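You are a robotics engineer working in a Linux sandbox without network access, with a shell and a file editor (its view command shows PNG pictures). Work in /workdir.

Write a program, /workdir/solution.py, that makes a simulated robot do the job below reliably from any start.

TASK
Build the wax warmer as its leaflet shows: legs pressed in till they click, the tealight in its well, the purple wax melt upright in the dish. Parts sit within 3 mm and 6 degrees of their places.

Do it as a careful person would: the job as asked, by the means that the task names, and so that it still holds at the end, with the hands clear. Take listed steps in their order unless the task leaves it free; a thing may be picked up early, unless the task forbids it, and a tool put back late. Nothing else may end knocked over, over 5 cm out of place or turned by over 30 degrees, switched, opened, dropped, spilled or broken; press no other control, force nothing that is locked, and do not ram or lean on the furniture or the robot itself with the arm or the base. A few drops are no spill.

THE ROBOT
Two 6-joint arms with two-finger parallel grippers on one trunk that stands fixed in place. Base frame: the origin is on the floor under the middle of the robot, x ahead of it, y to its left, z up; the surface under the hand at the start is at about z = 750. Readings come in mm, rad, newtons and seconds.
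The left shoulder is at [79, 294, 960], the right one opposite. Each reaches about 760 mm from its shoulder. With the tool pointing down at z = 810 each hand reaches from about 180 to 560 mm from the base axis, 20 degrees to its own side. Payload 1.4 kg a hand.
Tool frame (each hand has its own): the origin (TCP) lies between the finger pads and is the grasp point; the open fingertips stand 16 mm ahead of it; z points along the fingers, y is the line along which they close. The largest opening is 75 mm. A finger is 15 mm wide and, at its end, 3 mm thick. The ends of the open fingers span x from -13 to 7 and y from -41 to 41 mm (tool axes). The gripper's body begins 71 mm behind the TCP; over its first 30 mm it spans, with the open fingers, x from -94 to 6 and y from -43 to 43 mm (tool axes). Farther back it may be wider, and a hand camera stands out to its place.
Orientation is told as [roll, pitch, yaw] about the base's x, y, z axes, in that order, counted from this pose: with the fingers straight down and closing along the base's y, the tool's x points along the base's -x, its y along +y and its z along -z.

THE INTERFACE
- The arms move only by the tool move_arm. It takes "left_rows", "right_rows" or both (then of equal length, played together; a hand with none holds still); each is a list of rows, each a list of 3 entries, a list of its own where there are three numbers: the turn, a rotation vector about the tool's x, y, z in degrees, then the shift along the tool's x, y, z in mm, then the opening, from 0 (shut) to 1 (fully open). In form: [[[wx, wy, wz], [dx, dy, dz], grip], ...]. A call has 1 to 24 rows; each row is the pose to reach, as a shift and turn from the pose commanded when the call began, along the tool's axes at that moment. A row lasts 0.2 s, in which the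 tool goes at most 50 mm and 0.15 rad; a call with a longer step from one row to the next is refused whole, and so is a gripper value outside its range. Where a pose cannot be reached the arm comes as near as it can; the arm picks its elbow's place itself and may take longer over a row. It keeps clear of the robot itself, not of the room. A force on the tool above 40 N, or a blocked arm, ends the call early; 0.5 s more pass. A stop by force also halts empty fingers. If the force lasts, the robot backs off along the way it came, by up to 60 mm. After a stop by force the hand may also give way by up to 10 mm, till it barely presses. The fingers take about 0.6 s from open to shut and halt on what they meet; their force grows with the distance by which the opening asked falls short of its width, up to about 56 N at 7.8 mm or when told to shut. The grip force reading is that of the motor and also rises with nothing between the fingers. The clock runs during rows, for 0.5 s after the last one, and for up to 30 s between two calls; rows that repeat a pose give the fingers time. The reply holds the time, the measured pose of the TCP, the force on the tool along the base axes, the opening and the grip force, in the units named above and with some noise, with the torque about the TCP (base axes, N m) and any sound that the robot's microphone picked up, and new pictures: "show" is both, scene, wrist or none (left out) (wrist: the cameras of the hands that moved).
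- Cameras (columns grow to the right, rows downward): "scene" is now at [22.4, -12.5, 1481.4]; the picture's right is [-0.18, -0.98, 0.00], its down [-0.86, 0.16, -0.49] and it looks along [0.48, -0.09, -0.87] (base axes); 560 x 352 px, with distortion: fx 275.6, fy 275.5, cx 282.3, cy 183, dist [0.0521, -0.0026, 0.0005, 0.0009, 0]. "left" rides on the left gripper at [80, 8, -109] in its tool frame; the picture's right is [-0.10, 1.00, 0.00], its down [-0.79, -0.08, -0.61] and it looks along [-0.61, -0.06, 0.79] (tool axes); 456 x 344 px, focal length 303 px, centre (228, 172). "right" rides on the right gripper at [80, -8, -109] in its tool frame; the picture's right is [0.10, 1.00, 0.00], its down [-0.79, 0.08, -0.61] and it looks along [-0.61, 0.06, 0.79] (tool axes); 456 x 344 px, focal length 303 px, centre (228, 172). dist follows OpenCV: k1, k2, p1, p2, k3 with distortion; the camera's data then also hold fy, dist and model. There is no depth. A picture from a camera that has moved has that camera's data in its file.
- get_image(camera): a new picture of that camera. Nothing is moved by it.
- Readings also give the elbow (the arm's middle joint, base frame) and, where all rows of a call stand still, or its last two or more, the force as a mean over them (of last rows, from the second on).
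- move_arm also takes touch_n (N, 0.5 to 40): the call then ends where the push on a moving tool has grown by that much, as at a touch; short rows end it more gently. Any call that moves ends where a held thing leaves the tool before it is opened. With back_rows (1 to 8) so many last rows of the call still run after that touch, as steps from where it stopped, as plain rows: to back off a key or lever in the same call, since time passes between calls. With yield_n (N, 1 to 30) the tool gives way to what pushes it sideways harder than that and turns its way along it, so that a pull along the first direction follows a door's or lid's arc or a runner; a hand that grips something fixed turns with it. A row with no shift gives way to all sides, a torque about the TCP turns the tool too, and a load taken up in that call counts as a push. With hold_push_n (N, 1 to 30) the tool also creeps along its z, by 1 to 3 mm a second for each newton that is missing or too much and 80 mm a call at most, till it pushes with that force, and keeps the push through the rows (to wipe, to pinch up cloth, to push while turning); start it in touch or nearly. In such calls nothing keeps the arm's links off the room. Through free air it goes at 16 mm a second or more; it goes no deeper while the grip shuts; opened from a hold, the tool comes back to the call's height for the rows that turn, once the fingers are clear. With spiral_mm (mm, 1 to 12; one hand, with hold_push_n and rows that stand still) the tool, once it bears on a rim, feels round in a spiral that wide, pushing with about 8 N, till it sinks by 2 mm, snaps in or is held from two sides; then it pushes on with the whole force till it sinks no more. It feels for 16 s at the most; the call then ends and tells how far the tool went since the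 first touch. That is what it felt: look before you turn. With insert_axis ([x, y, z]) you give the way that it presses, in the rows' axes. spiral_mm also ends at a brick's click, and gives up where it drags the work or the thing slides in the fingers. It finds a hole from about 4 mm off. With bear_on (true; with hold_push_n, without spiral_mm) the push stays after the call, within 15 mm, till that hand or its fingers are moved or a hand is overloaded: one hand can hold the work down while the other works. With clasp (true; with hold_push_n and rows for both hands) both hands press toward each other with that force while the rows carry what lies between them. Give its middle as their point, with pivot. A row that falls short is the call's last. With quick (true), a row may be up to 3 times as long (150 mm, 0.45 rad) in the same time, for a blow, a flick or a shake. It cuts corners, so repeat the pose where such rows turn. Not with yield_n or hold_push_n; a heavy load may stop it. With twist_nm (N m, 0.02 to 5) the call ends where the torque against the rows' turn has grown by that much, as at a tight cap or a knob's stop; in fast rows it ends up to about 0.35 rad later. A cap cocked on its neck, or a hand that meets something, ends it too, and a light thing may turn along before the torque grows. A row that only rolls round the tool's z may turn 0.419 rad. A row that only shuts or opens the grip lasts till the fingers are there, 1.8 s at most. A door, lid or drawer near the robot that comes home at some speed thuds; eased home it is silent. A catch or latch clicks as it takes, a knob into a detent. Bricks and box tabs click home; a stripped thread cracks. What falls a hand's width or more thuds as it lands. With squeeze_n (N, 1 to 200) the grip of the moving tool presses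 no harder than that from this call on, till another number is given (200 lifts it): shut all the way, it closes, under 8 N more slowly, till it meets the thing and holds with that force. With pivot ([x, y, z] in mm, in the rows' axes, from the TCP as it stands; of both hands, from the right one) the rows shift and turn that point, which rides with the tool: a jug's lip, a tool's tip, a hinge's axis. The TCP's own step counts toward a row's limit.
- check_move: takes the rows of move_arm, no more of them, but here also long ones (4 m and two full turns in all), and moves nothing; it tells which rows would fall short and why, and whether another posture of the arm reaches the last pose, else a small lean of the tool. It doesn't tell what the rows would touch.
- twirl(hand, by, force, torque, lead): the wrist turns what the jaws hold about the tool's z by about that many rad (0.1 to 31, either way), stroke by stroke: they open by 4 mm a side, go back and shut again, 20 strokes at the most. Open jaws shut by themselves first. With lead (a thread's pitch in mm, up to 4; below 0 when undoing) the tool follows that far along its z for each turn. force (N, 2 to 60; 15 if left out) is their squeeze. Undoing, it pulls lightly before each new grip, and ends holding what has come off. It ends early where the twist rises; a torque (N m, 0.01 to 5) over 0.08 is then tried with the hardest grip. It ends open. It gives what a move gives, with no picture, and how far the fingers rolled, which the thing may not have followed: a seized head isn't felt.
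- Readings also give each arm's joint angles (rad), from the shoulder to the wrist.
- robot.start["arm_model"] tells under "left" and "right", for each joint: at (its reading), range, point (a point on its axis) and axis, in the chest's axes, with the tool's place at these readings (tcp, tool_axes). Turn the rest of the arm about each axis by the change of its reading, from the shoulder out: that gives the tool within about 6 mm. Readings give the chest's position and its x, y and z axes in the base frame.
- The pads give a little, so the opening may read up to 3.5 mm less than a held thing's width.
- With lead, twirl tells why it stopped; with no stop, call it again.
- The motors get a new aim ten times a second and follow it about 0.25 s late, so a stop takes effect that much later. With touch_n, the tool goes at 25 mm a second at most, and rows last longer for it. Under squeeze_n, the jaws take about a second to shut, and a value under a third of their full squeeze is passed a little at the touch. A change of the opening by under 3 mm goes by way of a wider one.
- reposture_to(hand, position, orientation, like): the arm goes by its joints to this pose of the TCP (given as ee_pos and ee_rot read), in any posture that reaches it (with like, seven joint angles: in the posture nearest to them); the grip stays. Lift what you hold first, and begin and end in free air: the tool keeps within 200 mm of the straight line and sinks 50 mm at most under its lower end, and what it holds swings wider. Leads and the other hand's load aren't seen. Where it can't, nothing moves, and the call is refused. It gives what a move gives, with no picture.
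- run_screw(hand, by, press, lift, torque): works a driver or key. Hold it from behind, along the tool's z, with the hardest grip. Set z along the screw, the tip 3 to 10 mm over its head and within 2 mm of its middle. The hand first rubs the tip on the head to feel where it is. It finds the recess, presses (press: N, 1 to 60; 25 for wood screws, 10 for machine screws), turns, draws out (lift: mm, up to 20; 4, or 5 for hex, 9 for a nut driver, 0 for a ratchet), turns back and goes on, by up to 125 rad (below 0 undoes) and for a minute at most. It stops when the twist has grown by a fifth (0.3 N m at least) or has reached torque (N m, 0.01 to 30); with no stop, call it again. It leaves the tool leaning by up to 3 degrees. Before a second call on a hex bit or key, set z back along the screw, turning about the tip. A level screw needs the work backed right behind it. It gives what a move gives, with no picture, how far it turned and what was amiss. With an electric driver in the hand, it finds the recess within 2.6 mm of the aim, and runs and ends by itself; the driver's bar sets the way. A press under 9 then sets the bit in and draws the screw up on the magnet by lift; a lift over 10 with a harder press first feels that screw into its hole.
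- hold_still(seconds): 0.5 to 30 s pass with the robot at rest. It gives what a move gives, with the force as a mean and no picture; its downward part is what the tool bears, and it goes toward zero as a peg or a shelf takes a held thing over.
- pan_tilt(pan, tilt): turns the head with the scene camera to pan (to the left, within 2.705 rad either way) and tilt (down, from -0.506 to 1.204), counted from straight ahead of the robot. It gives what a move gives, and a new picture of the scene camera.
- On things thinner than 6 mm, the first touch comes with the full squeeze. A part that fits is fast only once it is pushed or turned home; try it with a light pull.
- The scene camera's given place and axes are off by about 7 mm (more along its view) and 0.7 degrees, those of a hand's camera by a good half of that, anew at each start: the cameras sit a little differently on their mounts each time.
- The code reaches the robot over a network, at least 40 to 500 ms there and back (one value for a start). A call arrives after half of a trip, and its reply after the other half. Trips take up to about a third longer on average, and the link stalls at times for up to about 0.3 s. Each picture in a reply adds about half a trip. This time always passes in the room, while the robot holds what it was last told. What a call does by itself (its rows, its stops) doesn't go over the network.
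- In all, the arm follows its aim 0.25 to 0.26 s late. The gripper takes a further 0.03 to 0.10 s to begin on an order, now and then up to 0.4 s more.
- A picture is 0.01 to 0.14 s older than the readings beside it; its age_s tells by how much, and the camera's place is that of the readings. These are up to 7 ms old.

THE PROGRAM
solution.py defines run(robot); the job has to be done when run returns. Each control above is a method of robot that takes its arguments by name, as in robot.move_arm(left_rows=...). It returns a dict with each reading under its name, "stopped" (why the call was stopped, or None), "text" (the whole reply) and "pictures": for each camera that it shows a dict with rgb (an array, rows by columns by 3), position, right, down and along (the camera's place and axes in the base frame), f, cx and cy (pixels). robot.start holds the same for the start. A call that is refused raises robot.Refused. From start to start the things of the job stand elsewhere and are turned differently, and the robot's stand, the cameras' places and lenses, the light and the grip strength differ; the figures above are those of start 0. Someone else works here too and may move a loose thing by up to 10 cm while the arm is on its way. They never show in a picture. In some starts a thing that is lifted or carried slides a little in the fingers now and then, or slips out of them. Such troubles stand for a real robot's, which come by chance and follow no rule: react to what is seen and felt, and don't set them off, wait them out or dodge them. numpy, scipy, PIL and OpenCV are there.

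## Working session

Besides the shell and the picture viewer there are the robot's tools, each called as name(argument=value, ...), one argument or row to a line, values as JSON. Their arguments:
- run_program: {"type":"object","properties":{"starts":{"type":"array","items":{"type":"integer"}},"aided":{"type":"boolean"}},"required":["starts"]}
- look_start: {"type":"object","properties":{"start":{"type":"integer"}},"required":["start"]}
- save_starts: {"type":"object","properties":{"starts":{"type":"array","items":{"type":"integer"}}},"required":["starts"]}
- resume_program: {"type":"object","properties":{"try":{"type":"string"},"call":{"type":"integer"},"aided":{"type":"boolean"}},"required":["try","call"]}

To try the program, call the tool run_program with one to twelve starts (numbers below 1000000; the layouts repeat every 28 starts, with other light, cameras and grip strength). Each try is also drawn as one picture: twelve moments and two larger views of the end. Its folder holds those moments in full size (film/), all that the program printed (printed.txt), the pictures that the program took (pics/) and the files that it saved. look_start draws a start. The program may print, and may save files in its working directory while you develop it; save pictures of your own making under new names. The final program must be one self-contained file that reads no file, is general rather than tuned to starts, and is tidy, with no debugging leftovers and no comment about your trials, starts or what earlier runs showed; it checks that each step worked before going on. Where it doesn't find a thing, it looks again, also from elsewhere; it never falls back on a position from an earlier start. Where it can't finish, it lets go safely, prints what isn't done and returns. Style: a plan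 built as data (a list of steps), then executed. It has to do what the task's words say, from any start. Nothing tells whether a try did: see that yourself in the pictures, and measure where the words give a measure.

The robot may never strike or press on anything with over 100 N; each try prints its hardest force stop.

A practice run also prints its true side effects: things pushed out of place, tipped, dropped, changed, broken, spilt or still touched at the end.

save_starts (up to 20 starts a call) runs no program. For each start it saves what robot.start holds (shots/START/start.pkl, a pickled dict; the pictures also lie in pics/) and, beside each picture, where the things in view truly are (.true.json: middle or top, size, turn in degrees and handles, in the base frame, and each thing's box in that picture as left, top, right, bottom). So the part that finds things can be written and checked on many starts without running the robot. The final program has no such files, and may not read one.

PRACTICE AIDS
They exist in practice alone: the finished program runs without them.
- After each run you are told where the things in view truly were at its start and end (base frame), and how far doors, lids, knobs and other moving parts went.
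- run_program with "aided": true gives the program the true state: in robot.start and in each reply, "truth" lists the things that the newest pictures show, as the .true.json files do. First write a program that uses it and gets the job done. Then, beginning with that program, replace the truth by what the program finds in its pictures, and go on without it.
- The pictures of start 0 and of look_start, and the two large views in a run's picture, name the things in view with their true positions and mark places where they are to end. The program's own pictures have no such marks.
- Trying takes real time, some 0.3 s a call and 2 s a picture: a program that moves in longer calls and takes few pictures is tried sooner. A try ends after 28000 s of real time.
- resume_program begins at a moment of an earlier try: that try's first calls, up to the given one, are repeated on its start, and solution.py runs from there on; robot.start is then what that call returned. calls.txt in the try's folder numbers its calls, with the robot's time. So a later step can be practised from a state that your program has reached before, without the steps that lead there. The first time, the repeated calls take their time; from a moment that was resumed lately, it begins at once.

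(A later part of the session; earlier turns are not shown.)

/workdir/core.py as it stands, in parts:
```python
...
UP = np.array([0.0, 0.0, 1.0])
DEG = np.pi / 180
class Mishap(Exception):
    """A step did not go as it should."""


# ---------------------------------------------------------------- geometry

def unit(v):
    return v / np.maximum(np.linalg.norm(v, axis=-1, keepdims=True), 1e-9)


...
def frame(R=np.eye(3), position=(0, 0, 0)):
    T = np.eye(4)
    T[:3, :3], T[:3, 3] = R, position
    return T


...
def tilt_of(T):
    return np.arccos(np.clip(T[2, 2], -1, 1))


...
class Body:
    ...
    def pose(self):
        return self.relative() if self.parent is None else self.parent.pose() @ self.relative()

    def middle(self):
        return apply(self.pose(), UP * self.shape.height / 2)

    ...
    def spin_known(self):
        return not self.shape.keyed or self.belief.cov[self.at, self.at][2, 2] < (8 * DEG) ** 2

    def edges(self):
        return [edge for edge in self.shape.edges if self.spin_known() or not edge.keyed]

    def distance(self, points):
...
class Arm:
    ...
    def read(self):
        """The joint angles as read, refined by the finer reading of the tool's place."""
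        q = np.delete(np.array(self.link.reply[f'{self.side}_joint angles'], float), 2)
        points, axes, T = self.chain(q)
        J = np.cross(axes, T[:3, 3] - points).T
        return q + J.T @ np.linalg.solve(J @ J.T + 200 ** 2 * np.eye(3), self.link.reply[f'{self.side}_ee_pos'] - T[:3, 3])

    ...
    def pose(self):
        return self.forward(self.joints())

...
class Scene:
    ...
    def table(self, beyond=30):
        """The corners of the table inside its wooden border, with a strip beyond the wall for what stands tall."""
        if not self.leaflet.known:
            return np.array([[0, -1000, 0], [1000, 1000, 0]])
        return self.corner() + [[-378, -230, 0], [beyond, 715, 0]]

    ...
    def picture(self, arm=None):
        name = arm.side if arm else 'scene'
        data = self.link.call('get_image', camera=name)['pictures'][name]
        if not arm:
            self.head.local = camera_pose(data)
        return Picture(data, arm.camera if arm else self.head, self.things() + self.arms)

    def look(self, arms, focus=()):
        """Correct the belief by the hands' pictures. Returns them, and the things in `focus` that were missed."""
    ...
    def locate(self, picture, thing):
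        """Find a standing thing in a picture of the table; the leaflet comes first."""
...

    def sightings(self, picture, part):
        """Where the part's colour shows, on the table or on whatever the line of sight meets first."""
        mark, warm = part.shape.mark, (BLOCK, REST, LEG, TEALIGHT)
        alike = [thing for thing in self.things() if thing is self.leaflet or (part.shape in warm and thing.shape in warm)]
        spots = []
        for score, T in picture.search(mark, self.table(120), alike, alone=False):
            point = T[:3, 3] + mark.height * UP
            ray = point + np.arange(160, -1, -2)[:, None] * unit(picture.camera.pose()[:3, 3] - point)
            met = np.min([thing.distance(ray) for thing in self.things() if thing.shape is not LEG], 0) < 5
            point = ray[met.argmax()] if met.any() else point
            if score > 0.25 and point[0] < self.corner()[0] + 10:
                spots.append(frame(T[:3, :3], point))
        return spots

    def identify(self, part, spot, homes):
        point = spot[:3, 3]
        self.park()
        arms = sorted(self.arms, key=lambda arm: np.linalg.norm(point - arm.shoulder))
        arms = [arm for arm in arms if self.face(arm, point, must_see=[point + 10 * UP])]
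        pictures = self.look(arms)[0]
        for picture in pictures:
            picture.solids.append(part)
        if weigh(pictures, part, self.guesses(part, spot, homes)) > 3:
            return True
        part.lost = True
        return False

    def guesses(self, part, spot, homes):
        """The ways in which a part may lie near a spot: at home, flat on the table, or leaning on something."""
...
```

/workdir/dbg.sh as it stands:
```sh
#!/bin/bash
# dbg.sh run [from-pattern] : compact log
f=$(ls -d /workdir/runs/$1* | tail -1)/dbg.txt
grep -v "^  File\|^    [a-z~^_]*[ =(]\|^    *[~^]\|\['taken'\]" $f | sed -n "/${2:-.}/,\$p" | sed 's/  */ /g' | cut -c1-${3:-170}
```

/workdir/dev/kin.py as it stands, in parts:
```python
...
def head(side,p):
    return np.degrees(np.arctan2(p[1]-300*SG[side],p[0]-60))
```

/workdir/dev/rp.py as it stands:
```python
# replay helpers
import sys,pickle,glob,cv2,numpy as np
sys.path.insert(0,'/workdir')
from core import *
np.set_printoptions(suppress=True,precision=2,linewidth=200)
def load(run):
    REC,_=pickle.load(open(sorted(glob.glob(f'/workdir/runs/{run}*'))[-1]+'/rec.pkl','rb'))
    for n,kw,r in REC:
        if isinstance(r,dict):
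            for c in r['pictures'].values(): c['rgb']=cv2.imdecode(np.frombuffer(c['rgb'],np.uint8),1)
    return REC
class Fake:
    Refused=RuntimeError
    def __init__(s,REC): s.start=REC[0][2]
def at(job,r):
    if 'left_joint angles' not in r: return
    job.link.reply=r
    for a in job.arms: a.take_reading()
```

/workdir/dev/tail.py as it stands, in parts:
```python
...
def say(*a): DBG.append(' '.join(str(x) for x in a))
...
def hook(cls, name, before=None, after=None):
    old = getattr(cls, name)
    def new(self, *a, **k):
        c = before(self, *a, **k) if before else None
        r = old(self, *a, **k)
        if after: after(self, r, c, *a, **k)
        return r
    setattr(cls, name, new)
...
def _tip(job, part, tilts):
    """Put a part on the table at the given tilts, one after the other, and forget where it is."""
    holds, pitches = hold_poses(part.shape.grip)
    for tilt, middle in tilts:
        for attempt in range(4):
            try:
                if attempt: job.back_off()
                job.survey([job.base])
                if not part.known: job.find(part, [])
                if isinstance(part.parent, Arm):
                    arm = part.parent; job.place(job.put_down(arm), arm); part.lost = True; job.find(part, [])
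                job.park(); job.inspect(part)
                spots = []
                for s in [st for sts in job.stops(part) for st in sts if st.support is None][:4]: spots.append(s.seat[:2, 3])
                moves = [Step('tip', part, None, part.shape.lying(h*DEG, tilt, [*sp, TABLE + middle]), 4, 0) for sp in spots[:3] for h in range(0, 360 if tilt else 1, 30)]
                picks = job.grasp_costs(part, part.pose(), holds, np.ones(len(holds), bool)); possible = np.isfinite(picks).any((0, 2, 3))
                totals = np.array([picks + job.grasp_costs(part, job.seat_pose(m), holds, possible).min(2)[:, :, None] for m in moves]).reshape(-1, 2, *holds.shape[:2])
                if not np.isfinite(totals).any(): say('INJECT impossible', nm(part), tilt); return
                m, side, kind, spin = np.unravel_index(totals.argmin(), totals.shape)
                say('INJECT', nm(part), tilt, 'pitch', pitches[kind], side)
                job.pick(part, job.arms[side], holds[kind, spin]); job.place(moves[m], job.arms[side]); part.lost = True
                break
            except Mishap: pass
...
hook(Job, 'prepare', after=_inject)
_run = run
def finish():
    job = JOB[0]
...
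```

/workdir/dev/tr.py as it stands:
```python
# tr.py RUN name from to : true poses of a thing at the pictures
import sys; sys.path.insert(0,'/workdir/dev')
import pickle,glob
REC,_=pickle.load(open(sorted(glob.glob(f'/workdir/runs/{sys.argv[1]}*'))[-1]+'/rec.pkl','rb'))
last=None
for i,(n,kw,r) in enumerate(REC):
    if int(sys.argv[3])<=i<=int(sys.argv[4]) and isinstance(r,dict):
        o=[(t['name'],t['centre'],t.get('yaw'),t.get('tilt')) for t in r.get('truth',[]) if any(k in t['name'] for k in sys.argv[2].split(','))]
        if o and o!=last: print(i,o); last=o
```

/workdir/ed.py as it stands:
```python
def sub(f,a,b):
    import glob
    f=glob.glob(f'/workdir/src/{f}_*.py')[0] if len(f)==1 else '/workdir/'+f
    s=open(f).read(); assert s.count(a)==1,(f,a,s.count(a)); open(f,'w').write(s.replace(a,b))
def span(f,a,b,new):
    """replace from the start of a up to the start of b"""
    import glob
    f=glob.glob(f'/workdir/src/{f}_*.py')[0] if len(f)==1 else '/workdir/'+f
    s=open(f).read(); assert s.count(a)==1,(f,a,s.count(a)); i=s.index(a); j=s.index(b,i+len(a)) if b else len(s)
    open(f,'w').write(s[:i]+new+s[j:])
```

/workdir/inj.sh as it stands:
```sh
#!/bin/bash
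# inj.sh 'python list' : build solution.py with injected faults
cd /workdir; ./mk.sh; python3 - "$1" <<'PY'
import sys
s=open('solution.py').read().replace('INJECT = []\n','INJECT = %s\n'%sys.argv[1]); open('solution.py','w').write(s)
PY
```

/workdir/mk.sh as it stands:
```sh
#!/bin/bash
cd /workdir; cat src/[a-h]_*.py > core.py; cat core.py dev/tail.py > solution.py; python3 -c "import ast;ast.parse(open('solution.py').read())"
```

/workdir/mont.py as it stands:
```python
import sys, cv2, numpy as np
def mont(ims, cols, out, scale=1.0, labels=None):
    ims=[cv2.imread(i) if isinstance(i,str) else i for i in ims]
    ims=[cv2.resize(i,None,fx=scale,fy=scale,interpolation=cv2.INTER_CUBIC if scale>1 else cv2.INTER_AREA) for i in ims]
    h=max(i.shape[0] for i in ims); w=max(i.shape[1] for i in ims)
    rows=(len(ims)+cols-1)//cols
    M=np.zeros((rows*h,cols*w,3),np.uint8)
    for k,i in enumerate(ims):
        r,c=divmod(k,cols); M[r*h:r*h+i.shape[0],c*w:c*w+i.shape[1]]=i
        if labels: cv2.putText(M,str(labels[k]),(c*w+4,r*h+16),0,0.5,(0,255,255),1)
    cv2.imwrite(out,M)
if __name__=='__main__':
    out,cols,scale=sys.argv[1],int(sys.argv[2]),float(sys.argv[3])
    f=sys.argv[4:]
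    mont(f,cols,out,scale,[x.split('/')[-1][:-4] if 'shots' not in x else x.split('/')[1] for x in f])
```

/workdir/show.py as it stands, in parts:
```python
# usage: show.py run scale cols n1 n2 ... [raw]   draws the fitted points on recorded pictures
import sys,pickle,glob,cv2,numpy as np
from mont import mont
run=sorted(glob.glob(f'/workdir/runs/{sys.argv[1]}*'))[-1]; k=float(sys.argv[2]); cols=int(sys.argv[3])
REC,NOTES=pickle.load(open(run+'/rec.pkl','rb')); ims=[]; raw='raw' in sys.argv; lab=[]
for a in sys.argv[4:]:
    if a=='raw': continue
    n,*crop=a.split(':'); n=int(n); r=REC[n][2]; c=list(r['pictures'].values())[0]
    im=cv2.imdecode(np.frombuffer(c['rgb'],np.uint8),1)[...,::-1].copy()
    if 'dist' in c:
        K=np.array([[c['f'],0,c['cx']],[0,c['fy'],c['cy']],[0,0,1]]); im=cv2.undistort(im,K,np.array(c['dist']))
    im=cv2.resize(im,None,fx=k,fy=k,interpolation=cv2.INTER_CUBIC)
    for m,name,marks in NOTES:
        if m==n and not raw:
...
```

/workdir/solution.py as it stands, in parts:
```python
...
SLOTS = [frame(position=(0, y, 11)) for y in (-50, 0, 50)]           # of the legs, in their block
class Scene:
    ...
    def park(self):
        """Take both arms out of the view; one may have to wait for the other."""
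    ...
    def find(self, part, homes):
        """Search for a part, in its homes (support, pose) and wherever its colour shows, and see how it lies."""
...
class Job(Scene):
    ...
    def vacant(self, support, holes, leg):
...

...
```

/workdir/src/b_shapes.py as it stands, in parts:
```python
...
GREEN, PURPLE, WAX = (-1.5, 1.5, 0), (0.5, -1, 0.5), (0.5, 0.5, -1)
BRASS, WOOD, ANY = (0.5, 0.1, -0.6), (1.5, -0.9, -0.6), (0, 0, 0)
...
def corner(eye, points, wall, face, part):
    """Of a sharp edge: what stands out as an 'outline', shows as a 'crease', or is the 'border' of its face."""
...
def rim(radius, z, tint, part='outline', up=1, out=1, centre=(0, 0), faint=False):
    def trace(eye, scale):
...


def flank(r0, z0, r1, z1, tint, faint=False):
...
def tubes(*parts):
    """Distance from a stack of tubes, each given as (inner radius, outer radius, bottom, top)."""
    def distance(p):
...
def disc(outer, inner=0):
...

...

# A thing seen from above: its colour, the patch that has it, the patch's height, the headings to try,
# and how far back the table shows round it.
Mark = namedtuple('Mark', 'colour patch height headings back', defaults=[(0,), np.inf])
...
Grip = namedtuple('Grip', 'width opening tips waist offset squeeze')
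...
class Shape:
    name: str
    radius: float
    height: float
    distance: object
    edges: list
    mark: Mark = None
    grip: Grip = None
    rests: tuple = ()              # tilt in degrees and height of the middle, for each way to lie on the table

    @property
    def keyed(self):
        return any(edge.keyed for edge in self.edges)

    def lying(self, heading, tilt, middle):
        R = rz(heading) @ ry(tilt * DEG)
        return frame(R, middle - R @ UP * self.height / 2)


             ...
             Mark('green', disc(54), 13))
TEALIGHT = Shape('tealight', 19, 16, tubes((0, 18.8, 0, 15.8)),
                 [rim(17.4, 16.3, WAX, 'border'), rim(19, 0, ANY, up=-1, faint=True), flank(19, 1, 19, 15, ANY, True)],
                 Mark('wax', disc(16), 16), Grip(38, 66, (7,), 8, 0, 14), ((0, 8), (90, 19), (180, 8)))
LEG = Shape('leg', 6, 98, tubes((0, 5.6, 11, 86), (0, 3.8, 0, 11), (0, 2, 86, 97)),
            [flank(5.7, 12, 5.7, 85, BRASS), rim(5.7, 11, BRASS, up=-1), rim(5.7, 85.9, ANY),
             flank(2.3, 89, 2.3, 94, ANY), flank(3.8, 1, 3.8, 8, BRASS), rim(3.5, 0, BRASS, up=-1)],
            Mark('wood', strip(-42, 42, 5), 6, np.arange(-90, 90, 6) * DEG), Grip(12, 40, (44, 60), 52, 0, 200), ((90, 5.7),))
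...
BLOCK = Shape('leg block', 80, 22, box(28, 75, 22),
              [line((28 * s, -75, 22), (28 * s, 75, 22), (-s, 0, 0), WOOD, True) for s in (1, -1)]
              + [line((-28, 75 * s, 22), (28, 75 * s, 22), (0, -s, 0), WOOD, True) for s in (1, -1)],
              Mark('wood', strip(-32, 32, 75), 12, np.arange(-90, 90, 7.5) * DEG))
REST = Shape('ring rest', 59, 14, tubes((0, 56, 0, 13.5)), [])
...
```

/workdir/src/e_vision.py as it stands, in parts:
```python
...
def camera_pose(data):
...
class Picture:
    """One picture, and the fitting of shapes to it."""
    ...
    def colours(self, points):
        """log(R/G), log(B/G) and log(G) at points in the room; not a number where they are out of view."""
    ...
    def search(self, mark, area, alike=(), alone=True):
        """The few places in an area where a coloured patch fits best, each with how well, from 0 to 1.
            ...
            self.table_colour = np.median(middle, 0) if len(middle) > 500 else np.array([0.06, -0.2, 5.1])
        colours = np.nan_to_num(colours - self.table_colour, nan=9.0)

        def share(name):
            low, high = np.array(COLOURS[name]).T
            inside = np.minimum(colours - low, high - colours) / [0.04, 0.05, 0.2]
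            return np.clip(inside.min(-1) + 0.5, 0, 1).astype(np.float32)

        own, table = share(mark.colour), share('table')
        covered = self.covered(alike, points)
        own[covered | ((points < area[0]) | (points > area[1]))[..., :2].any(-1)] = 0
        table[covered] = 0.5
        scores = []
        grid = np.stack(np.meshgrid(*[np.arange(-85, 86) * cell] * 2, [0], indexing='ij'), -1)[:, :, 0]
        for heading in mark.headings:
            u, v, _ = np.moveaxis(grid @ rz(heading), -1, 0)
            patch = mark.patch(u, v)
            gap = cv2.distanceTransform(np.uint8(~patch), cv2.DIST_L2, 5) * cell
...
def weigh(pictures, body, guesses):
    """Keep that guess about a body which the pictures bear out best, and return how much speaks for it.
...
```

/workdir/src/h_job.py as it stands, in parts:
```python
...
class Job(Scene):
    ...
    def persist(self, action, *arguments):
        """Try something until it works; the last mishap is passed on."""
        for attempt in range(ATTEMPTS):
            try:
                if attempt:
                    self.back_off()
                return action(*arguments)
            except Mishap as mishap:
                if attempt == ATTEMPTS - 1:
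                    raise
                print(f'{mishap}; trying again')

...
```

View /workdir/v/a.png

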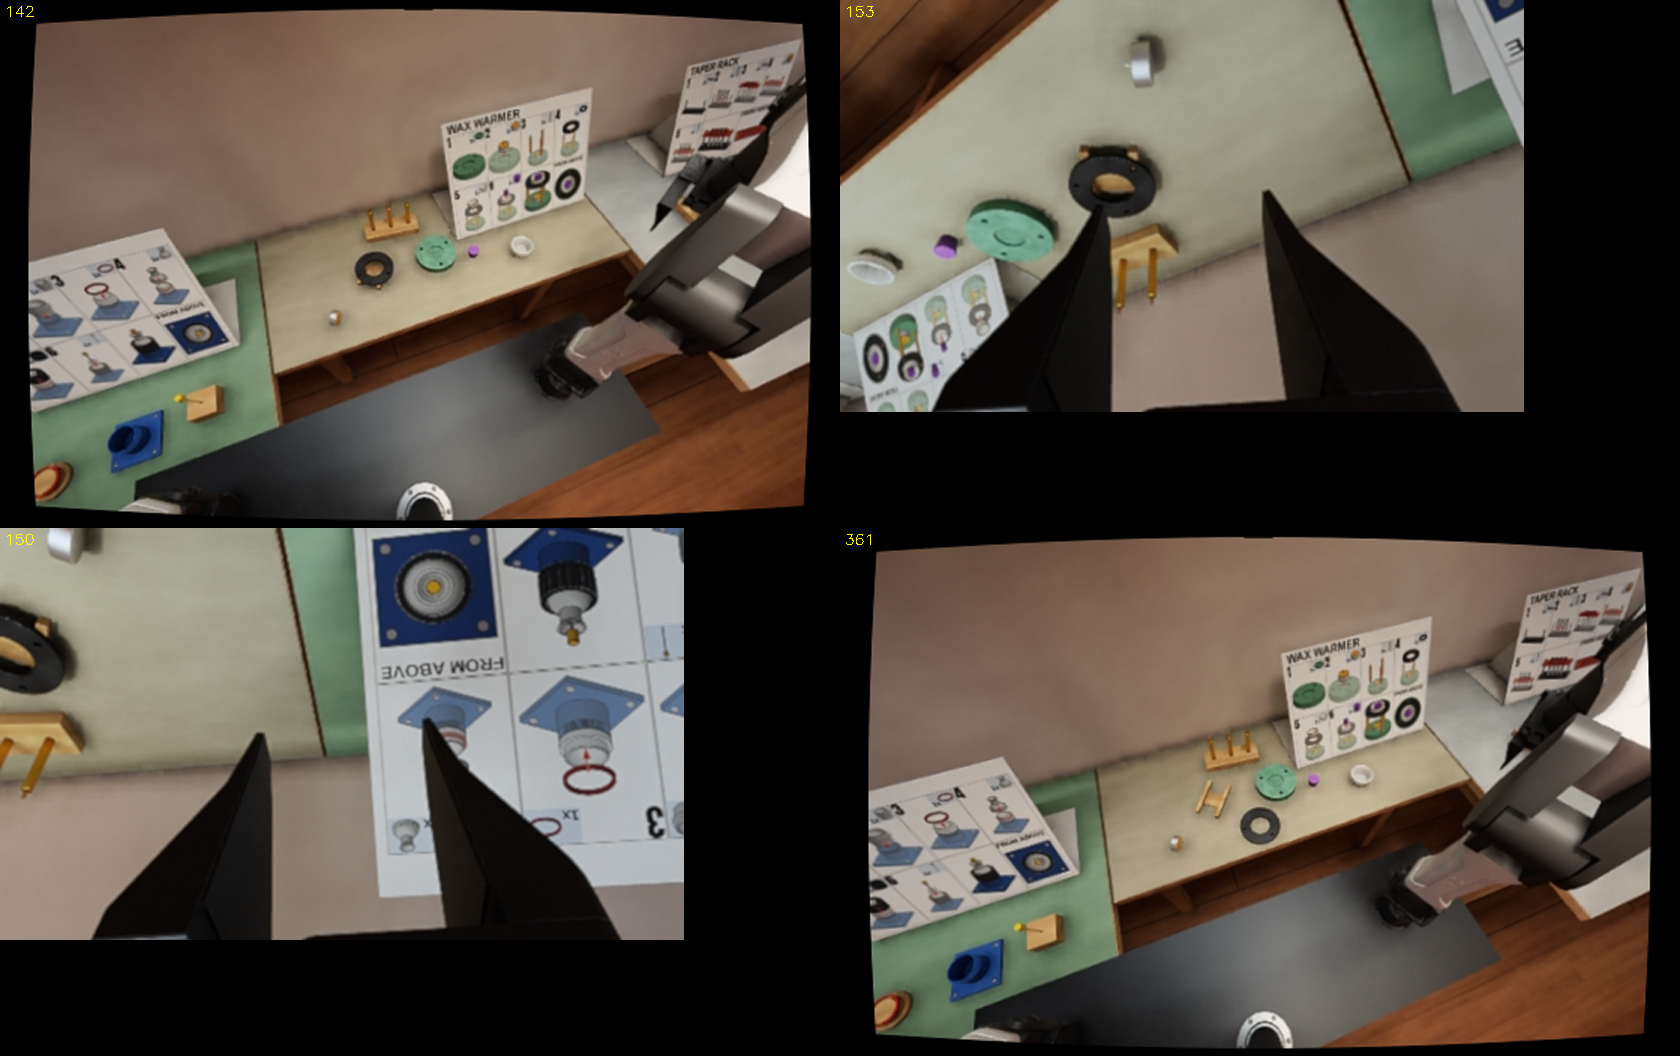

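```bash
cd /workdir && cp -r src src_v3 && python3 - <<'E'
from ed import *
sub('b', """[rim(17.4, 16.3, WAX, 'border'), rim(19, 0, ANY, up=-1, faint=True), flank(19, 1, 19, 15, ANY, True)],""",
"""[rim(17.4, 16.3, WAX, 'border'), rim(19, 0, ANY, 'border', up=-1), rim(19, 0, ANY, up=-1, faint=True),
                  flank(19, 1, 19, 15, ANY, True)],""")
sub('b', """# A thing seen from above: its colour, the patch""", """# A thing seen from above: its colour (None: any but the table's), the patch""")
sub('e', """        own, table = share(mark.colour), share('table')
""", """        table = share('table')
        own = share(mark.colour) if mark.colour else (1 - table) * (colours[..., 2] < 9)
""")
span('g', "    def sightings(self, picture, part):", "    def identify(", '''    def sightings(self, picture, part):
        """Where the part's colour or something unknown shows, on the table or on what the line of sight meets first."""
        mark, warm, things = part.shape.mark, (BLOCK, REST, LEG, TEALIGHT), self.things()
        alike = [thing for thing in things if thing is self.leaflet or (part.shape in warm and thing.shape in warm)]
        places = picture.search(mark, self.table(120), alike, alone=False)
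        places += picture.search(mark._replace(colour=None), self.table(0), things)[:1]
        spots = []
        for score, T in places:
            point = T[:3, 3] + mark.height * UP
            ray = point + np.arange(160, -1, -2)[:, None] * unit(picture.camera.pose()[:3, 3] - point)
            met = np.min([thing.distance(ray) for thing in things if thing.shape is not LEG], 0) < 5
            point = ray[met.argmax()] if met.any() else point
            if score > 0.25 and point[0] < self.corner()[0] + 10:
                spots.append(frame(T[:3, :3], point))
        return spots

''')
sub('a', '''    """A step did not go as it should."""
''', '''    """A step did not go as it should."""


SETBACKS = (Mishap, ArithmeticError, LookupError, ValueError, cv2.error)
''')
s=open('src/h_job.py').read().replace('except Mishap as mishap','except SETBACKS as mishap'); open('src/h_job.py','w').write(s)
E
./mk.sh; cat > /tmp/t.py <<'E'
import sys; sys.path.insert(0,'/workdir/dev')
from rp import *
REC=load('028_start9')
job=Job(Fake(REC))
def pic(n,arm=None):
    r=REC[n][2]; at(job,r); name=list(r['pictures'])[0]; d=r['pictures'][name]
    arm={'left':job.arms[0],'right':job.arms[1]}.get(name)
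    if not arm: job.head.local=camera_pose(d)
    return Picture(d,arm.camera if arm else job.head,job.things()+job.arms)
p=pic(5)
for t in job.untouched: job.locate(p,t)
p=pic(141)
job.dish.lost=True; job.tealight.lost=True
job.locate(p,job.dish); print(job.dish.pose()[:3,3])
for n in (142,144,146,148,150,153,156,159):
    p=pic(n); print(n,[(round(float(s),2),T[:2,3]) for s,T in p.search(TEALIGHT.mark._replace(colour=None),job.table(0),job.things())])
E
python3 /tmp/t.py
```

```text
[ 406. -452.  750.]
142 [(0.87, array([370.,  76.])), (0.5, array([679., -32.])), (0.47, array([ 679., -119.]))]
144 [(0.85, array([373.,  73.])), (0.41, array([ 679., -230.])), (0.4, array([682., 199.]))]
146 [(0.88, array([373.,  79.])), (0.46, array([682., 193.])), (0.44, array([682., -53.]))]
148 [(0.85, array([370.,  73.])), (0.54, array([679., -53.])), (0.53, array([ 676., -116.]))]
150 [(0.8, array([ 655., -128.])), (0.77, array([ 643., -182.])), (0.69, array([ 358., -206.]))]
153 [(0.8, array([ 655., -128.])), (0.77, array([ 643., -182.])), (0.63, array([355., 199.]))]
156 [(0.76, array([322., -95.])), (0.76, array([667., -74.])), (0.74, array([ 664., -272.]))]
159 [(0.76, array([667., -74.])), (0.74, array([ 388., -317.])), (0.69, array([ 325., -149.]))]
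```

```bash
cd /workdir && python3 - <<'E'
from ed import *
sub('g', """        places = picture.search(mark, self.table(120), alike, alone=False)
        places += picture.search(mark._replace(colour=None), self.table(0), things)[:1]
        spots = []
        for score, T in places:
""", """        places = [T for score, T in picture.search(mark, self.table(120), alike, alone=False) if score > 0.25]
        places += [T for score, T in picture.search(mark._replace(colour=None), self.table(-25), things) if score > 0.6]
        spots = []
        for T in places[:4]:
""")
sub('g', "if score > 0.25 and point[0] <", "if point[0] <")
sub('dev/tail.py', "if not part.known: job.find(part, [])", "homes = [(job.block, s) for s in job.vacant(job.block, SLOTS, part)] if part.shape is LEG else []\n                if not part.known: job.find(part, homes)")
sub('dev/tail.py', "job.find(part, [])\n                job.park()", "job.find(part, homes)\n                job.park()")
sub('dev/tail.py', "_run = run\n", '''SHIFT = {}
def _shift(self, step, arm):
    d = SHIFT.pop(len(self.mounted), None)
    if d is not None:
        say('INJECT base shift', d); self.base.local = frame(position=d) @ self.base.local
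hook(Job, 'place', _shift)
_run = run
''')
E
./inj.sh "[('tealight',[(80,20),(150,17)])]"; grep -n "INJECT = " solution.py
```

```text
1836:INJECT = [('tealight',[(80,20),(150,17)])]
```

run_program(
  starts=[9],
  aided=true,
)

```text
start 9: the program ran to its end; ended at 1427 s after 415 calls; force stops 0; side effects: none; picture: runs/029_start9/film.png
truly, at the start (base frame, mm): warmer base middle [468.0, -224.0, 761.0], turned 87.0 degrees; beeswax tealight middle [329.0, -125.0, 758.0], turned -131.0 degrees; dish ring middle [478.0, -54.0, 768.0], turned -105.0 degrees; warmer dish middle [364.0, -437.0, 763.0], turned -65.0 degrees; wax melt middle [437.0, -321.0, 762.0], turned 167.0 degrees; warmer leg middle [599.0, -86.0, 810.0], turned 85.0 degrees; warmer leg middle [594.0, -136.0, 810.0], turned 85.0 degrees; warmer leg middle [590.0, -186.0, 810.0], turned 85.0 degrees; ring rest middle [478.0, -54.0, 757.0], turned -125.0 degrees; wick pin middle [279.0, 371.0, 807.0], turned 90.0 degrees; pin block middle [280.0, 370.0, 767.0], turned -90.0 degrees; leg block middle [594.0, -136.0, 761.0], turned -95.0 degrees; wax warmer leaflet middle [592.0, -507.0, 883.0], turned -89.0 degrees
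truly, at the end (base frame, mm): warmer base middle [468.0, -224.0, 761.0], turned 87.0 degrees; beeswax tealight middle [373.0, 69.0, 769.0], turned 149.0 degrees; dish ring middle [478.0, -54.0, 768.0], turned -105.0 degrees; warmer dish middle [364.0, -437.0, 763.0], turned -65.0 degrees; wax melt middle [437.0, -321.0, 762.0], turned 167.0 degrees; warmer leg middle [599.0, -86.0, 810.0], turned 85.0 degrees; warmer leg middle [594.0, -136.0, 810.0], turned 85.0 degrees; warmer leg middle [590.0, -186.0, 810.0], turned 85.0 degrees; wick pin middle [279.0, 371.0, 807.0], turned 90.0 degrees; lower mould half middle [140.0, 620.0, 770.0], turned 90.0 degrees; mould seal middle [240.0, 660.0, 770.0], turned 90.0 degrees; seal rest middle [240.0, 660.0, 761.0], turned 90.0 degrees; pin block middle [280.0, 370.0, 767.0], turned -90.0 degrees; ball mould leaflet middle [489.0, 510.0, 883.0], turned -90.0 degrees
no hand can bring the tealight to its place; trying again
no hand can bring the tealight to its place; trying again
no hand can bring the tealight to its place; trying again
no hand can bring the tealight to its place; trying again
no hand can bring the tealight to its place; trying again
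no hand can bring the tealight to its place; trying again
no hand can bring the tealight to its place; trying again
giving up: no hand can bring the tealight to its place
not done: tealight in its well; first leg pressed in; second leg pressed in; third leg pressed in; ring on the legs; dish in the ring; melt in the dish
```

```bash
cd /workdir && ./dbg.sh 029_start9 | grep "GRASP\|MISHAP\|WEIGH\|identify\|INJECT\|END teal" | cut -c1-170 | head -24; python3 dev/tr.py 029_start9 "tealight" 40 415 | awk 'NR%12==0' | cut -c1-120 | head -12
```

```text
INJECT tealight 80 pitch -40 0
identify at [373. 76. 766.] 0
 WEIGH tealight merit 2.1 middle [372.5 77.5 769. ] tilt 90 dir -121 on None cpu 28
identify at [655. 115. 766.] 0
 WEIGH tealight merit 0.5 middle [656.4 103. 768.2] tilt 39 dir 4 on None cpu 36
identify at [ 478. -125. 766.] 0
 WEIGH tealight merit 0.8 middle [ 477.8 -150.9 769. ] tilt 90 dir -88 on None cpu 43
identify at [658. 136. 766.] 0
 WEIGH tealight merit -0.9 middle [ 477.8 -150.9 769. ] tilt 90 dir -88 on None cpu 50
identify at [ 529. -167. 766.] 0
 WEIGH tealight merit 1.1 middle [ 510.3 -171.2 759.6] tilt 91 dir -23 on None cpu 56
identify at [ 661. -116. 766.] 0
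 WEIGH tealight merit 0.0 middle [ 510.2 -171.2 759.6] tilt 91 dir -23 on None cpu 61
identify at [484. 151. 766.] 0
 WEIGH tealight merit -2.0 middle [ 510.2 -171.3 759.7] tilt 91 dir -23 on None cpu 68
identify at [ 658. -131. 766.] 0
 WEIGH tealight merit 0.0 middle [ 510.2 -171.3 759.6] tilt 91 dir -23 on None cpu 72
MISHAP cannot find the tealight
identify at [373. 76. 766.] 0
 WEIGH tealight merit 2.1 middle [372.9 78.4 769. ] tilt 90 dir -122 on None cpu 79
identify at [658. 121. 766.] 0
 WEIGH tealight merit 0.0 middle [628.8 119.5 769. ] tilt 90 dir 94 on None cpu 87
identify at [ 502. -701. 766.] 0
 WEIGH tealight merit 0.0 middle [628.8 119.5 769. ] tilt 90 dir 94 on None cpu 94
```

```bash
cd /workdir && ./dbg.sh 029_start9 "identify at .373" | head -9; ./dbg.sh 029_start9 | grep "GRASP\|MISHAP\|WEIGH\|INJECT\|END teal" | cut -c1-170 | tail -14; grep -n "def \|print" dev/tr.py | head
```

```text
identify at [373. 76. 766.] 0
 #58 l n2 p [ 201. 529.7 1064.1] F [0 0 0] w 75.0 
 #59 l n24 p [337.6 79.6 844.6] F [1 0 0] w 75.0 
 #60 r n23 p [264.8 -71.4 921.5] F [0 0 0] w 74.9 
 pic #62 l base(79 49 d5.7) leg b(24 67 d0.3) ring(133 61 d0.4) melt(16 100 d0.2) leg(30 90 d0.2) leg(35 100 d0.1) leg(35 100 d0.1) teali(29 0 d5.9)
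 pic #63 r leg b(9 89 d0.6) ring(169 98 d0.7) teali(39 100 d6.0)
 WEIGH tealight merit 2.1 middle [372.5 77.5 769. ] tilt 90 dir -121 on None cpu 28
 #64 l n9 p [ 270.4 128.3 1058.6] F [0 2 0] w 75.0 
 #65 l n21 p [ 202. 530.4 1061. ] F [0 1 1] w 75.0 
 WEIGH tealight merit 0.0 middle [ 477.7 -150.9 769. ] tilt 90 dir -97 on None cpu 230
 WEIGH tealight merit -1.1 middle [ 477.7 -150.9 769. ] tilt 90 dir -98 on None cpu 238
MISHAP cannot find the tealight
INJECTED
 WEIGH tealight merit 3.4 middle [ 472.8 -214.2 764. ] tilt 179 dir -20 on None cpu 250
MISHAP no hand can bring the tealight to its place
MISHAP no hand can bring the tealight to its place
MISHAP no hand can bring the tealight to its place
MISHAP no hand can bring the tealight to its place
MISHAP no hand can bring the tealight to its place
MISHAP no hand can bring the tealight to its place
MISHAP no hand can bring the tealight to its place
MISHAP no hand can bring the tealight to its place
END tealight [ 472.6 -214.2 772. ] 148 tilt 178.6
9:        if o and o!=last: print(i,o); last=o
```

```bash
cd /workdir && python3 show.py 029_start9 2 2 62 63; python3 dev/tr.py 029_start9 "beeswax tealight" 50 70 | cut -c1-120 | tail -3
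```

```text
50 [('beeswax tealight', [374.0, 73.0, 777.0], 153.0, 81)]
51 [('beeswax tealight', [373.0, 69.0, 769.0], 149.0, 90)]
```

View /workdir/v/a.png

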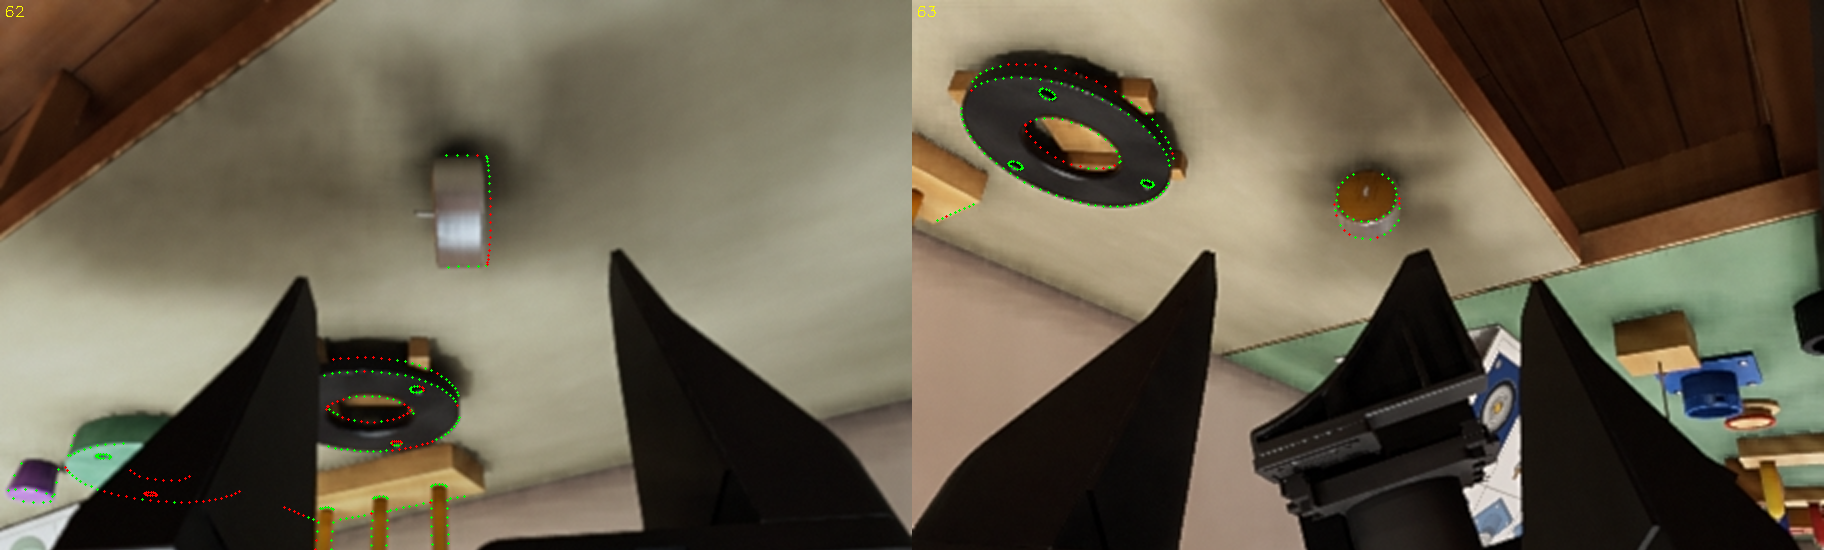

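```bash
cd /workdir && python3 - <<'E'
from ed import *
sub('g', """        pictures = self.look(arms)[0]
        for picture in pictures:
            picture.solids.append(part)
        if weigh(pictures, part, self.guesses(part, spot, homes)) > 3:
            return True
        part.lost = True
        return False
""", """        pictures, others = self.look(arms)[0], self.things()
        for picture in pictures:
            picture.solids.append(part)
        merit = weigh(pictures, part, self.guesses(part, spot, homes))
        free = min(thing.distance(part.middle()) for thing in others if thing is not self.rest) > 1
        part.lost = not (free and merit > 1.6 * (len(pictures) if part.parent else 1))
        return part.known
""")
E
./inj.sh "[('tealight',[(80,20),(150,17)])]"; grep -c . runs/029_start9/calls.txt; ./dbg.sh 029_start9 | grep -n -m3 "^find"; sed -n 50,56p runs/029_start9/calls.txt | cut -c1-100
```

```text
415
58:find cpu 22
172:find cpu 73
246:find cpu 111
50 118.9 s move_arm
51 120.2 s move_arm
52 122.0 s move_arm
53 123.3 s move_arm
54 127.8 s move_arm
55 133.4 s move_arm
56 133.7 s get_image
```

run_program(
  starts=[9],
  aided=true,
)

```text
start 9: the program ran to its end; ended at 2357 s after 743 calls; force stops 0; side effects: none; picture: runs/030_start9/film.png
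truly, at the start (base frame, mm): warmer base middle [468.0, -224.0, 761.0], turned 87.0 degrees; beeswax tealight middle [329.0, -125.0, 758.0], turned -131.0 degrees; dish ring middle [478.0, -54.0, 768.0], turned -105.0 degrees; warmer dish middle [364.0, -437.0, 763.0], turned -65.0 degrees; wax melt middle [437.0, -321.0, 762.0], turned 167.0 degrees; warmer leg middle [599.0, -86.0, 810.0], turned 85.0 degrees; warmer leg middle [594.0, -136.0, 810.0], turned 85.0 degrees; warmer leg middle [590.0, -186.0, 810.0], turned 85.0 degrees; ring rest middle [478.0, -54.0, 757.0], turned -125.0 degrees; wick pin middle [279.0, 371.0, 807.0], turned 90.0 degrees; pin block middle [280.0, 370.0, 767.0], turned -90.0 degrees; leg block middle [594.0, -136.0, 761.0], turned -95.0 degrees; wax warmer leaflet middle [592.0, -507.0, 883.0], turned -89.0 degrees
truly, at the end (base frame, mm): warmer base middle [468.0, -224.0, 761.0], turned 87.0 degrees; beeswax tealight middle [367.0, 87.0, 769.0], turned -62.0 degrees; dish ring middle [478.0, -54.0, 768.0], turned -105.0 degrees; warmer dish middle [364.0, -437.0, 763.0], turned -65.0 degrees; wax melt middle [437.0, -321.0, 762.0], turned 167.0 degrees; warmer leg middle [599.0, -86.0, 810.0], turned 85.0 degrees; warmer leg middle [594.0, -136.0, 810.0], turned 85.0 degrees; warmer leg middle [590.0, -186.0, 810.0], turned 85.0 degrees; wick pin middle [279.0, 371.0, 807.0], turned 90.0 degrees; pin block middle [280.0, 370.0, 767.0], turned -90.0 degrees; ball mould leaflet middle [489.0, 510.0, 883.0], turned -90.0 degrees
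cannot find the tealight; trying again
the tealight is not where it was; trying again
cannot find the tealight; trying again
cannot find the tealight; trying again
the tealight is not where it was; trying again
cannot find the tealight; trying again
the tealight is not where it was; trying again
giving up: cannot find the tealight
not done: tealight in its well; first leg pressed in; second leg pressed in; third leg pressed in; ring on the legs; dish in the ring; melt in the dish
```

```bash
cd /workdir && ./dbg.sh 030_start9 | grep -n "GRASP\|MISHAP\|WEIGH.*merit [1-9]\|INJECT\|END teal" | cut -c1-150 | head -20; python3 dev/tr.py 030_start9 "beeswax tealight" 50 743 | cut -c1-120 | awk '{print}' | tail -40 | awk 'NR%4==0'
```

```text
27:INJECT tealight 80 pitch -40 0
67: WEIGH tealight merit 2.1 middle [373.7 79.7 769. ] tilt 90 dir -123 on None cpu 36
72:INJECT tealight 150 pitch 110 0
102:INJECTED
115: WEIGH tealight merit 3.7 middle [363.8 91. 757.9] tilt 180 dir 179 on None cpu 57
120:GRASP tealight put down left pitch -135 h 1 head -30 q [ 0.6 0.4 2.6 -0.6 1.6 0.1] to [361.7 82.9 769. ] cpu 72
165: WEIGH tealight merit 3.3 middle [ 471.1 -215.9 764.7] tilt 179 dir 106 on None cpu 84
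262:MISHAP cannot find the tealight
279: WEIGH tealight merit 3.0 middle [ 471.4 -215.3 763.9] tilt 179 dir 134 on None cpu 158
289: WEIGH tealight merit 1.7 middle [370.2 104.3 761.9] tilt 88 dir 35 on None cpu 166
294:GRASP tealight put down left pitch 60 h 20 head 36 q [0.3 1.1 1.2 1.3 1.3 0.9] to [366.8 108.6 754. ] cpu 185
302:MISHAP the tealight is not where it was
318: WEIGH tealight merit 3.3 middle [ 471.2 -215.5 764.3] tilt 179 dir 99 on None cpu 192
351: WEIGH tealight merit 1.0 middle [ 497.1 -163.5 769.1] tilt 90 dir -21 on None cpu 208
363: WEIGH tealight merit 1.3 middle [661.6 136. 760.5] tilt 167 dir -178 on None cpu 214
416:MISHAP cannot find the tealight
434: WEIGH tealight merit 1.4 middle [ 472.8 -214.2 769. ] tilt 90 dir -59 on None cpu 243
513:MISHAP cannot find the tealight
530: WEIGH tealight merit 1.9 middle [ 472.5 -215.1 764. ] tilt 172 dir 144 on None cpu 282
544: WEIGH tealight merit 3.3 middle [364.6 94.8 769.3] tilt 90 dir 28 on None cpu 290
85 [('beeswax tealight', [373.0, 72.0, 769.0], 148.0, 90)]
91 [('beeswax tealight', [370.0, 82.0, 767.0], 44.0, 150)]
129 [('beeswax tealight', [377.0, 98.0, 846.0], -33.0, 109)]
134 [('beeswax tealight', [372.0, 78.0, 770.0], -62.0, 89)]
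```

```bash
cd /workdir && python3 dev/tr.py 030_start9 "beeswax tealight" 130 743 | cut -c1-120 | tail -8;  ./dbg.sh 030_start9 | sed -n '140,156p;290,302p' | cut -c1-150
```

```text
130 [('beeswax tealight', [372.0, 83.0, 812.0], -61.0, 89)]
131 [('beeswax tealight', [372.0, 82.0, 812.0], -61.0, 89)]
133 [('beeswax tealight', [371.0, 80.0, 791.0], -61.0, 89)]
134 [('beeswax tealight', [372.0, 78.0, 770.0], -62.0, 89)]
135 [('beeswax tealight', [367.0, 87.0, 769.0], -62.0, 90)]
 #127 l n2 p [360.4 79.7 772.9] F [0 0 0] w 36.7 
place cpu 75
 #128 l n5 p [362.7 77.9 807. ] F [0 0 0] w 36.7 
 #129 l n24 p [367.4 85.7 857.5] F [ 0 -1 0] w 36.7 
 #130 l n11 p [357.7 67.6 821.2] F [1 0 0] w 36.7 
 pic #132 l teali(78 90 d0.6)
 = off [ 0.4 2.4 45.2] tilt 0.5 in hand [-4. -0.1 5. ] 135.1
 #133 l n3 p [356.2 65.2 799.9] F [1 0 0] w 36.7 
 #134 l n4 p [356.6 62.8 779.2] F [-1 1 2] w 36.7 
release cpu 76
 #135 l n2 p [354.4 68.3 782.4] F [-2 3 5] w 51.5 lag [ -3 13 -3 -49 -10 -10]
 #136 l n6 p [354.1 67.1 796.4] F [ 1 -2 -2] w 51.9 
 #137 l n3 p [354. 66.9 820.2] F [-1 0 0] w 51.9 
find cpu 76
 #138 l n23 p [ 187.3 59.4 1059. ] F [ 0 -1 2] w 51.9 
 #139 l n24 p [ 213.2 520.7 1059.8] F [ 0 -1 -1] w 51.9 
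 #140 l n1 p [ 200.7 528.8 1059.9] F [ 0 -1 0] w 51.9 
 #264 l n9 p [ 287. 149.5 1058.7] F [ 0 -1 -1] w 74.7 
 #265 l n20 p [ 202.7 532.1 1058.3] F [ 0 -2 0] w 74.7 
 #266 r n6 p [ 225.2 -102.2 1054.9] F [-1 0 0] w 74.9 
 #267 r n23 p [ 182.4 -528.9 1053.8] F [0 0 0] w 74.9 
GRASP tealight put down left pitch 60 h 20 head 36 q [0.3 1.1 1.2 1.3 1.3 0.9] to [366.8 108.6 754. ] cpu 185
pick cpu 185
 #268 l n2 p [ 202. 532.5 1057.9] F [0 0 0] w 53.7 
 #269 l n24 p [386.8 96.9 873. ] F [0 0 0] w 53.7 
 #270 l n1 p [382.8 98.3 855.4] F [0 0 0] w 53.7 
 #271 l n2 p [383.2 97.1 846.3] F [-1 0 1] w 53.7 
 pic #273 l teali!(28 0 d0.0)
 = off [ 1.9 16.7 -7.4] tilt 5.7
MISHAP the tealight is not where it was
```

```bash
cd /workdir && python3 - <<'E'
from ed import *
span('b', "TEALIGHT = Shape(", "LEG = Shape(", """TEALIGHT = Shape('tealight', 19, 16, tubes((0, 18.8, 0, 15.8)),
                 [rim(17.4, 16.3, WAX, 'border'), rim(19, 0, ANY, up=-1, faint=True), flank(19, 1, 19, 15, ANY, True)],
                 Mark('wax', disc(16), 16), Grip(38, 66, (7,), 8, 0, 14), ((0, 8), (90, 19), (180, 8)),
                 [rim(17.4, 16.3, WAX, 'border'), rim(19, 16, ANY), rim(19, 0, ANY, up=-1), flank(19, 0, 19, 16, ANY),
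                  rim(19, 0, ANY, 'crease', up=-1, faint=True)])
""")
sub('b', """for each way to lie on the table
""", """for each way to lie on the table
    tipped: list = None            # the edges to go by when it does not stand, if they are others
""")
sub('c', """        return [edge for edge in self.shape.edges if self.spin_known() or not edge.keyed]
""", """        if self.shape.tipped and tilt_of(self.pose()) > 60 * DEG:
            return self.shape.tipped
        return [edge for edge in self.shape.edges if self.spin_known() or not edge.keyed]
""")
E
./inj.sh "[('tealight',[(80,20),(150,17)])]"
```

```text
(no output)
```

run_program(
  starts=[9],
  aided=true,
)

```text
start 9: the program ran to its end; ended at 2001 s after 900 calls; force stops 0; side effects: none; picture: runs/031_start9/film.png
truly, at the start (base frame, mm): warmer base middle [468.0, -224.0, 761.0], turned 87.0 degrees; beeswax tealight middle [329.0, -125.0, 758.0], turned -131.0 degrees; dish ring middle [478.0, -54.0, 768.0], turned -105.0 degrees; warmer dish middle [364.0, -437.0, 763.0], turned -65.0 degrees; wax melt middle [437.0, -321.0, 762.0], turned 167.0 degrees; warmer leg middle [599.0, -86.0, 810.0], turned 85.0 degrees; warmer leg middle [594.0, -136.0, 810.0], turned 85.0 degrees; warmer leg middle [590.0, -186.0, 810.0], turned 85.0 degrees; ring rest middle [478.0, -54.0, 757.0], turned -125.0 degrees; wick pin middle [279.0, 371.0, 807.0], turned 90.0 degrees; pin block middle [280.0, 370.0, 767.0], turned -90.0 degrees; leg block middle [594.0, -136.0, 761.0], turned -95.0 degrees; wax warmer leaflet middle [592.0, -507.0, 883.0], turned -89.0 degrees
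truly, at the end (base frame, mm): warmer base middle [468.0, -224.0, 761.0], turned 87.0 degrees; beeswax tealight middle [468.0, -223.0, 775.0], turned -19.0 degrees; dish ring middle [469.0, -224.0, 851.0], turned -153.0 degrees; warmer dish middle [468.0, -224.0, 854.0], turned -63.0 degrees; wax melt middle [468.0, -224.0, 858.0], turned 108.0 degrees; warmer leg middle [487.0, -260.0, 810.0], turned 98.0 degrees; warmer leg middle [491.0, -189.0, 810.0], turned 108.0 degrees; warmer leg middle [427.0, -222.0, 810.0], turned 79.0 degrees; wick pin middle [279.0, 371.0, 807.0], turned 90.0 degrees; lower mould half middle [140.0, 620.0, 770.0], turned 90.0 degrees; mould seal middle [240.0, 660.0, 770.0], turned 90.0 degrees; seal rest middle [240.0, 660.0, 761.0], turned 90.0 degrees; pin block middle [280.0, 370.0, 767.0], turned -90.0 degrees; ball mould leaflet middle [489.0, 510.0, 883.0], turned -90.0 degrees
cannot find the tealight; trying again
the tealight is not where it was; trying again
the tealight is not where it was; trying again
the tealight is not where it was; trying again
the dish is not where it was; trying again
```

```bash
cd /workdir && ./dbg.sh 031_start9 | grep -n "GRASP\|MISHAP\|WEIGH.*merit [1-9]\|INJECT\|END teal" | cut -c1-150 | head -32; python3 dev/tr.py 031_start9 "beeswax tealight" 50 700 | cut -c1-120 | awk -F'[][]' '{split($3,a,","); if (a[3]+0<771) print}' | head -14
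```

```text
27:INJECT tealight 80 pitch -40 0
46:MISHAP the left arm was stopped in row 24 (left hand): the held thing left the tool; the commanded pose is now the measured one
63: WEIGH tealight merit 5.1 middle [388.5 72.8 758.1] tilt 0 dir 29 on None cpu 32
68:INJECT tealight 80 pitch -40 1
94:MISHAP the right arm was stopped in row 2 (right hand): the held thing left the tool; the commanded pose is now the measured one
111: WEIGH tealight merit 5.1 middle [ 379.2 -153.1 758.1] tilt 0 dir -22 on None cpu 48
116:INJECT tealight 80 pitch -40 0
159: WEIGH tealight merit 4.3 middle [361.9 88. 769. ] tilt 90 dir -119 on None cpu 64
164:INJECT tealight 150 pitch 105 0
192:INJECTED
205: WEIGH tealight merit 2.3 middle [365.1 91.5 758. ] tilt 180 dir -163 on None cpu 83
210:GRASP tealight put down left pitch -135 h 1 head -30 q [ 0.6 0.4 2.6 -0.6 1.6 0.1] to [363.4 83.4 769. ] cpu 100
252: WEIGH tealight merit 1.9 middle [ 472. -215.5 763.2] tilt 96 dir -27 on None cpu 112
293: WEIGH tealight merit 1.6 middle [ 522.1 -693.7 769. ] tilt 90 dir -91 on None cpu 132
332:MISHAP cannot find the tealight
349: WEIGH tealight merit 3.5 middle [ 472.7 -215.7 763.7] tilt 179 dir -34 on None cpu 156
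362: WEIGH tealight merit 5.9 middle [370.9 89.2 769.2] tilt 90 dir 30 on None cpu 164
367:GRASP tealight in its well left pitch 50 h 22 head 30 q [0.3 1.2 1.1 1.3 1. 0.6] to [ 473. -215.8 766.8] cpu 166
426:MISHAP the tealight is not where it was
435:GRASP held tealight in its well [ 472.7 -214.8 766.7]
472:MISHAP the tealight is not where it was
481:GRASP held tealight in its well [ 472.7 -214.7 766.7]
513:MISHAP the tealight is not where it was
522:GRASP held tealight in its well [ 472.7 -214.6 766.7]
573:GRASP first leg pressed in right pitch 35 h 77 head -4 q [0.5 1. 1. 0.6 1.9 0.4] to [ 492.3 -250.5 760.7] cpu 199
636:GRASP second leg pressed in right pitch 30 h 77 head -4 q [0.4 1. 1. 0.7 1.8 0.4] to [ 494.3 -179.4 760.6] cpu 219
686:GRASP third leg pressed in right pitch 25 h 61 head 16 q [ 0.2 1. 1.1 0.7 1.6 -0. ] to [ 431.7 -213.2 760.8] cpu 238
750:GRASP ring on the legs right pitch 25 h 18 head 36 q [ 0.5 0.8 1.5 0.4 1.5 -0.2] to [ 472.8 -214.3 846.6] cpu 268
818:GRASP dish in the ring right pitch 25 h 34 head -20 q [-0.4 0.3 2.3 0. 1.6 -0. ] to [ 473.6 -214.9 840.7] cpu 293
825:MISHAP the dish is not where it was
840: WEIGH dish merit 6.2 middle [ 389.9 -382.6 763.2] tilt 0 dir 144 on None cpu 308
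846:GRASP dish in the ring right pitch 25 h 34 head 0 q [-0.3 0.3 2.3 0.1 1.5 -0.2] to [ 473.8 -215.1 841.1] cpu 315
50 [('beeswax tealight', [389.0, 66.0, 758.0], -114.0, 0)]
86 [('beeswax tealight', [375.0, -159.0, 758.0], -48.0, 0)]
120 [('beeswax tealight', [376.0, -159.0, 758.0], -47.0, 0)]
128 [('beeswax tealight', [365.0, 79.0, 769.0], -32.0, 90)]
129 [('beeswax tealight', [363.0, 81.0, 769.0], -32.0, 90)]
159 [('beeswax tealight', [362.0, 81.0, 769.0], -31.0, 90)]
165 [('beeswax tealight', [369.0, 83.0, 767.0], -68.0, 150)]
166 [('beeswax tealight', [366.0, 85.0, 758.0], -64.0, 180)]
198 [('beeswax tealight', [367.0, 86.0, 758.0], -65.0, 180)]
206 [('beeswax tealight', [372.0, 82.0, 769.0], 119.0, 90)]
346 [('beeswax tealight', [371.0, 83.0, 769.0], 119.0, 90)]
```

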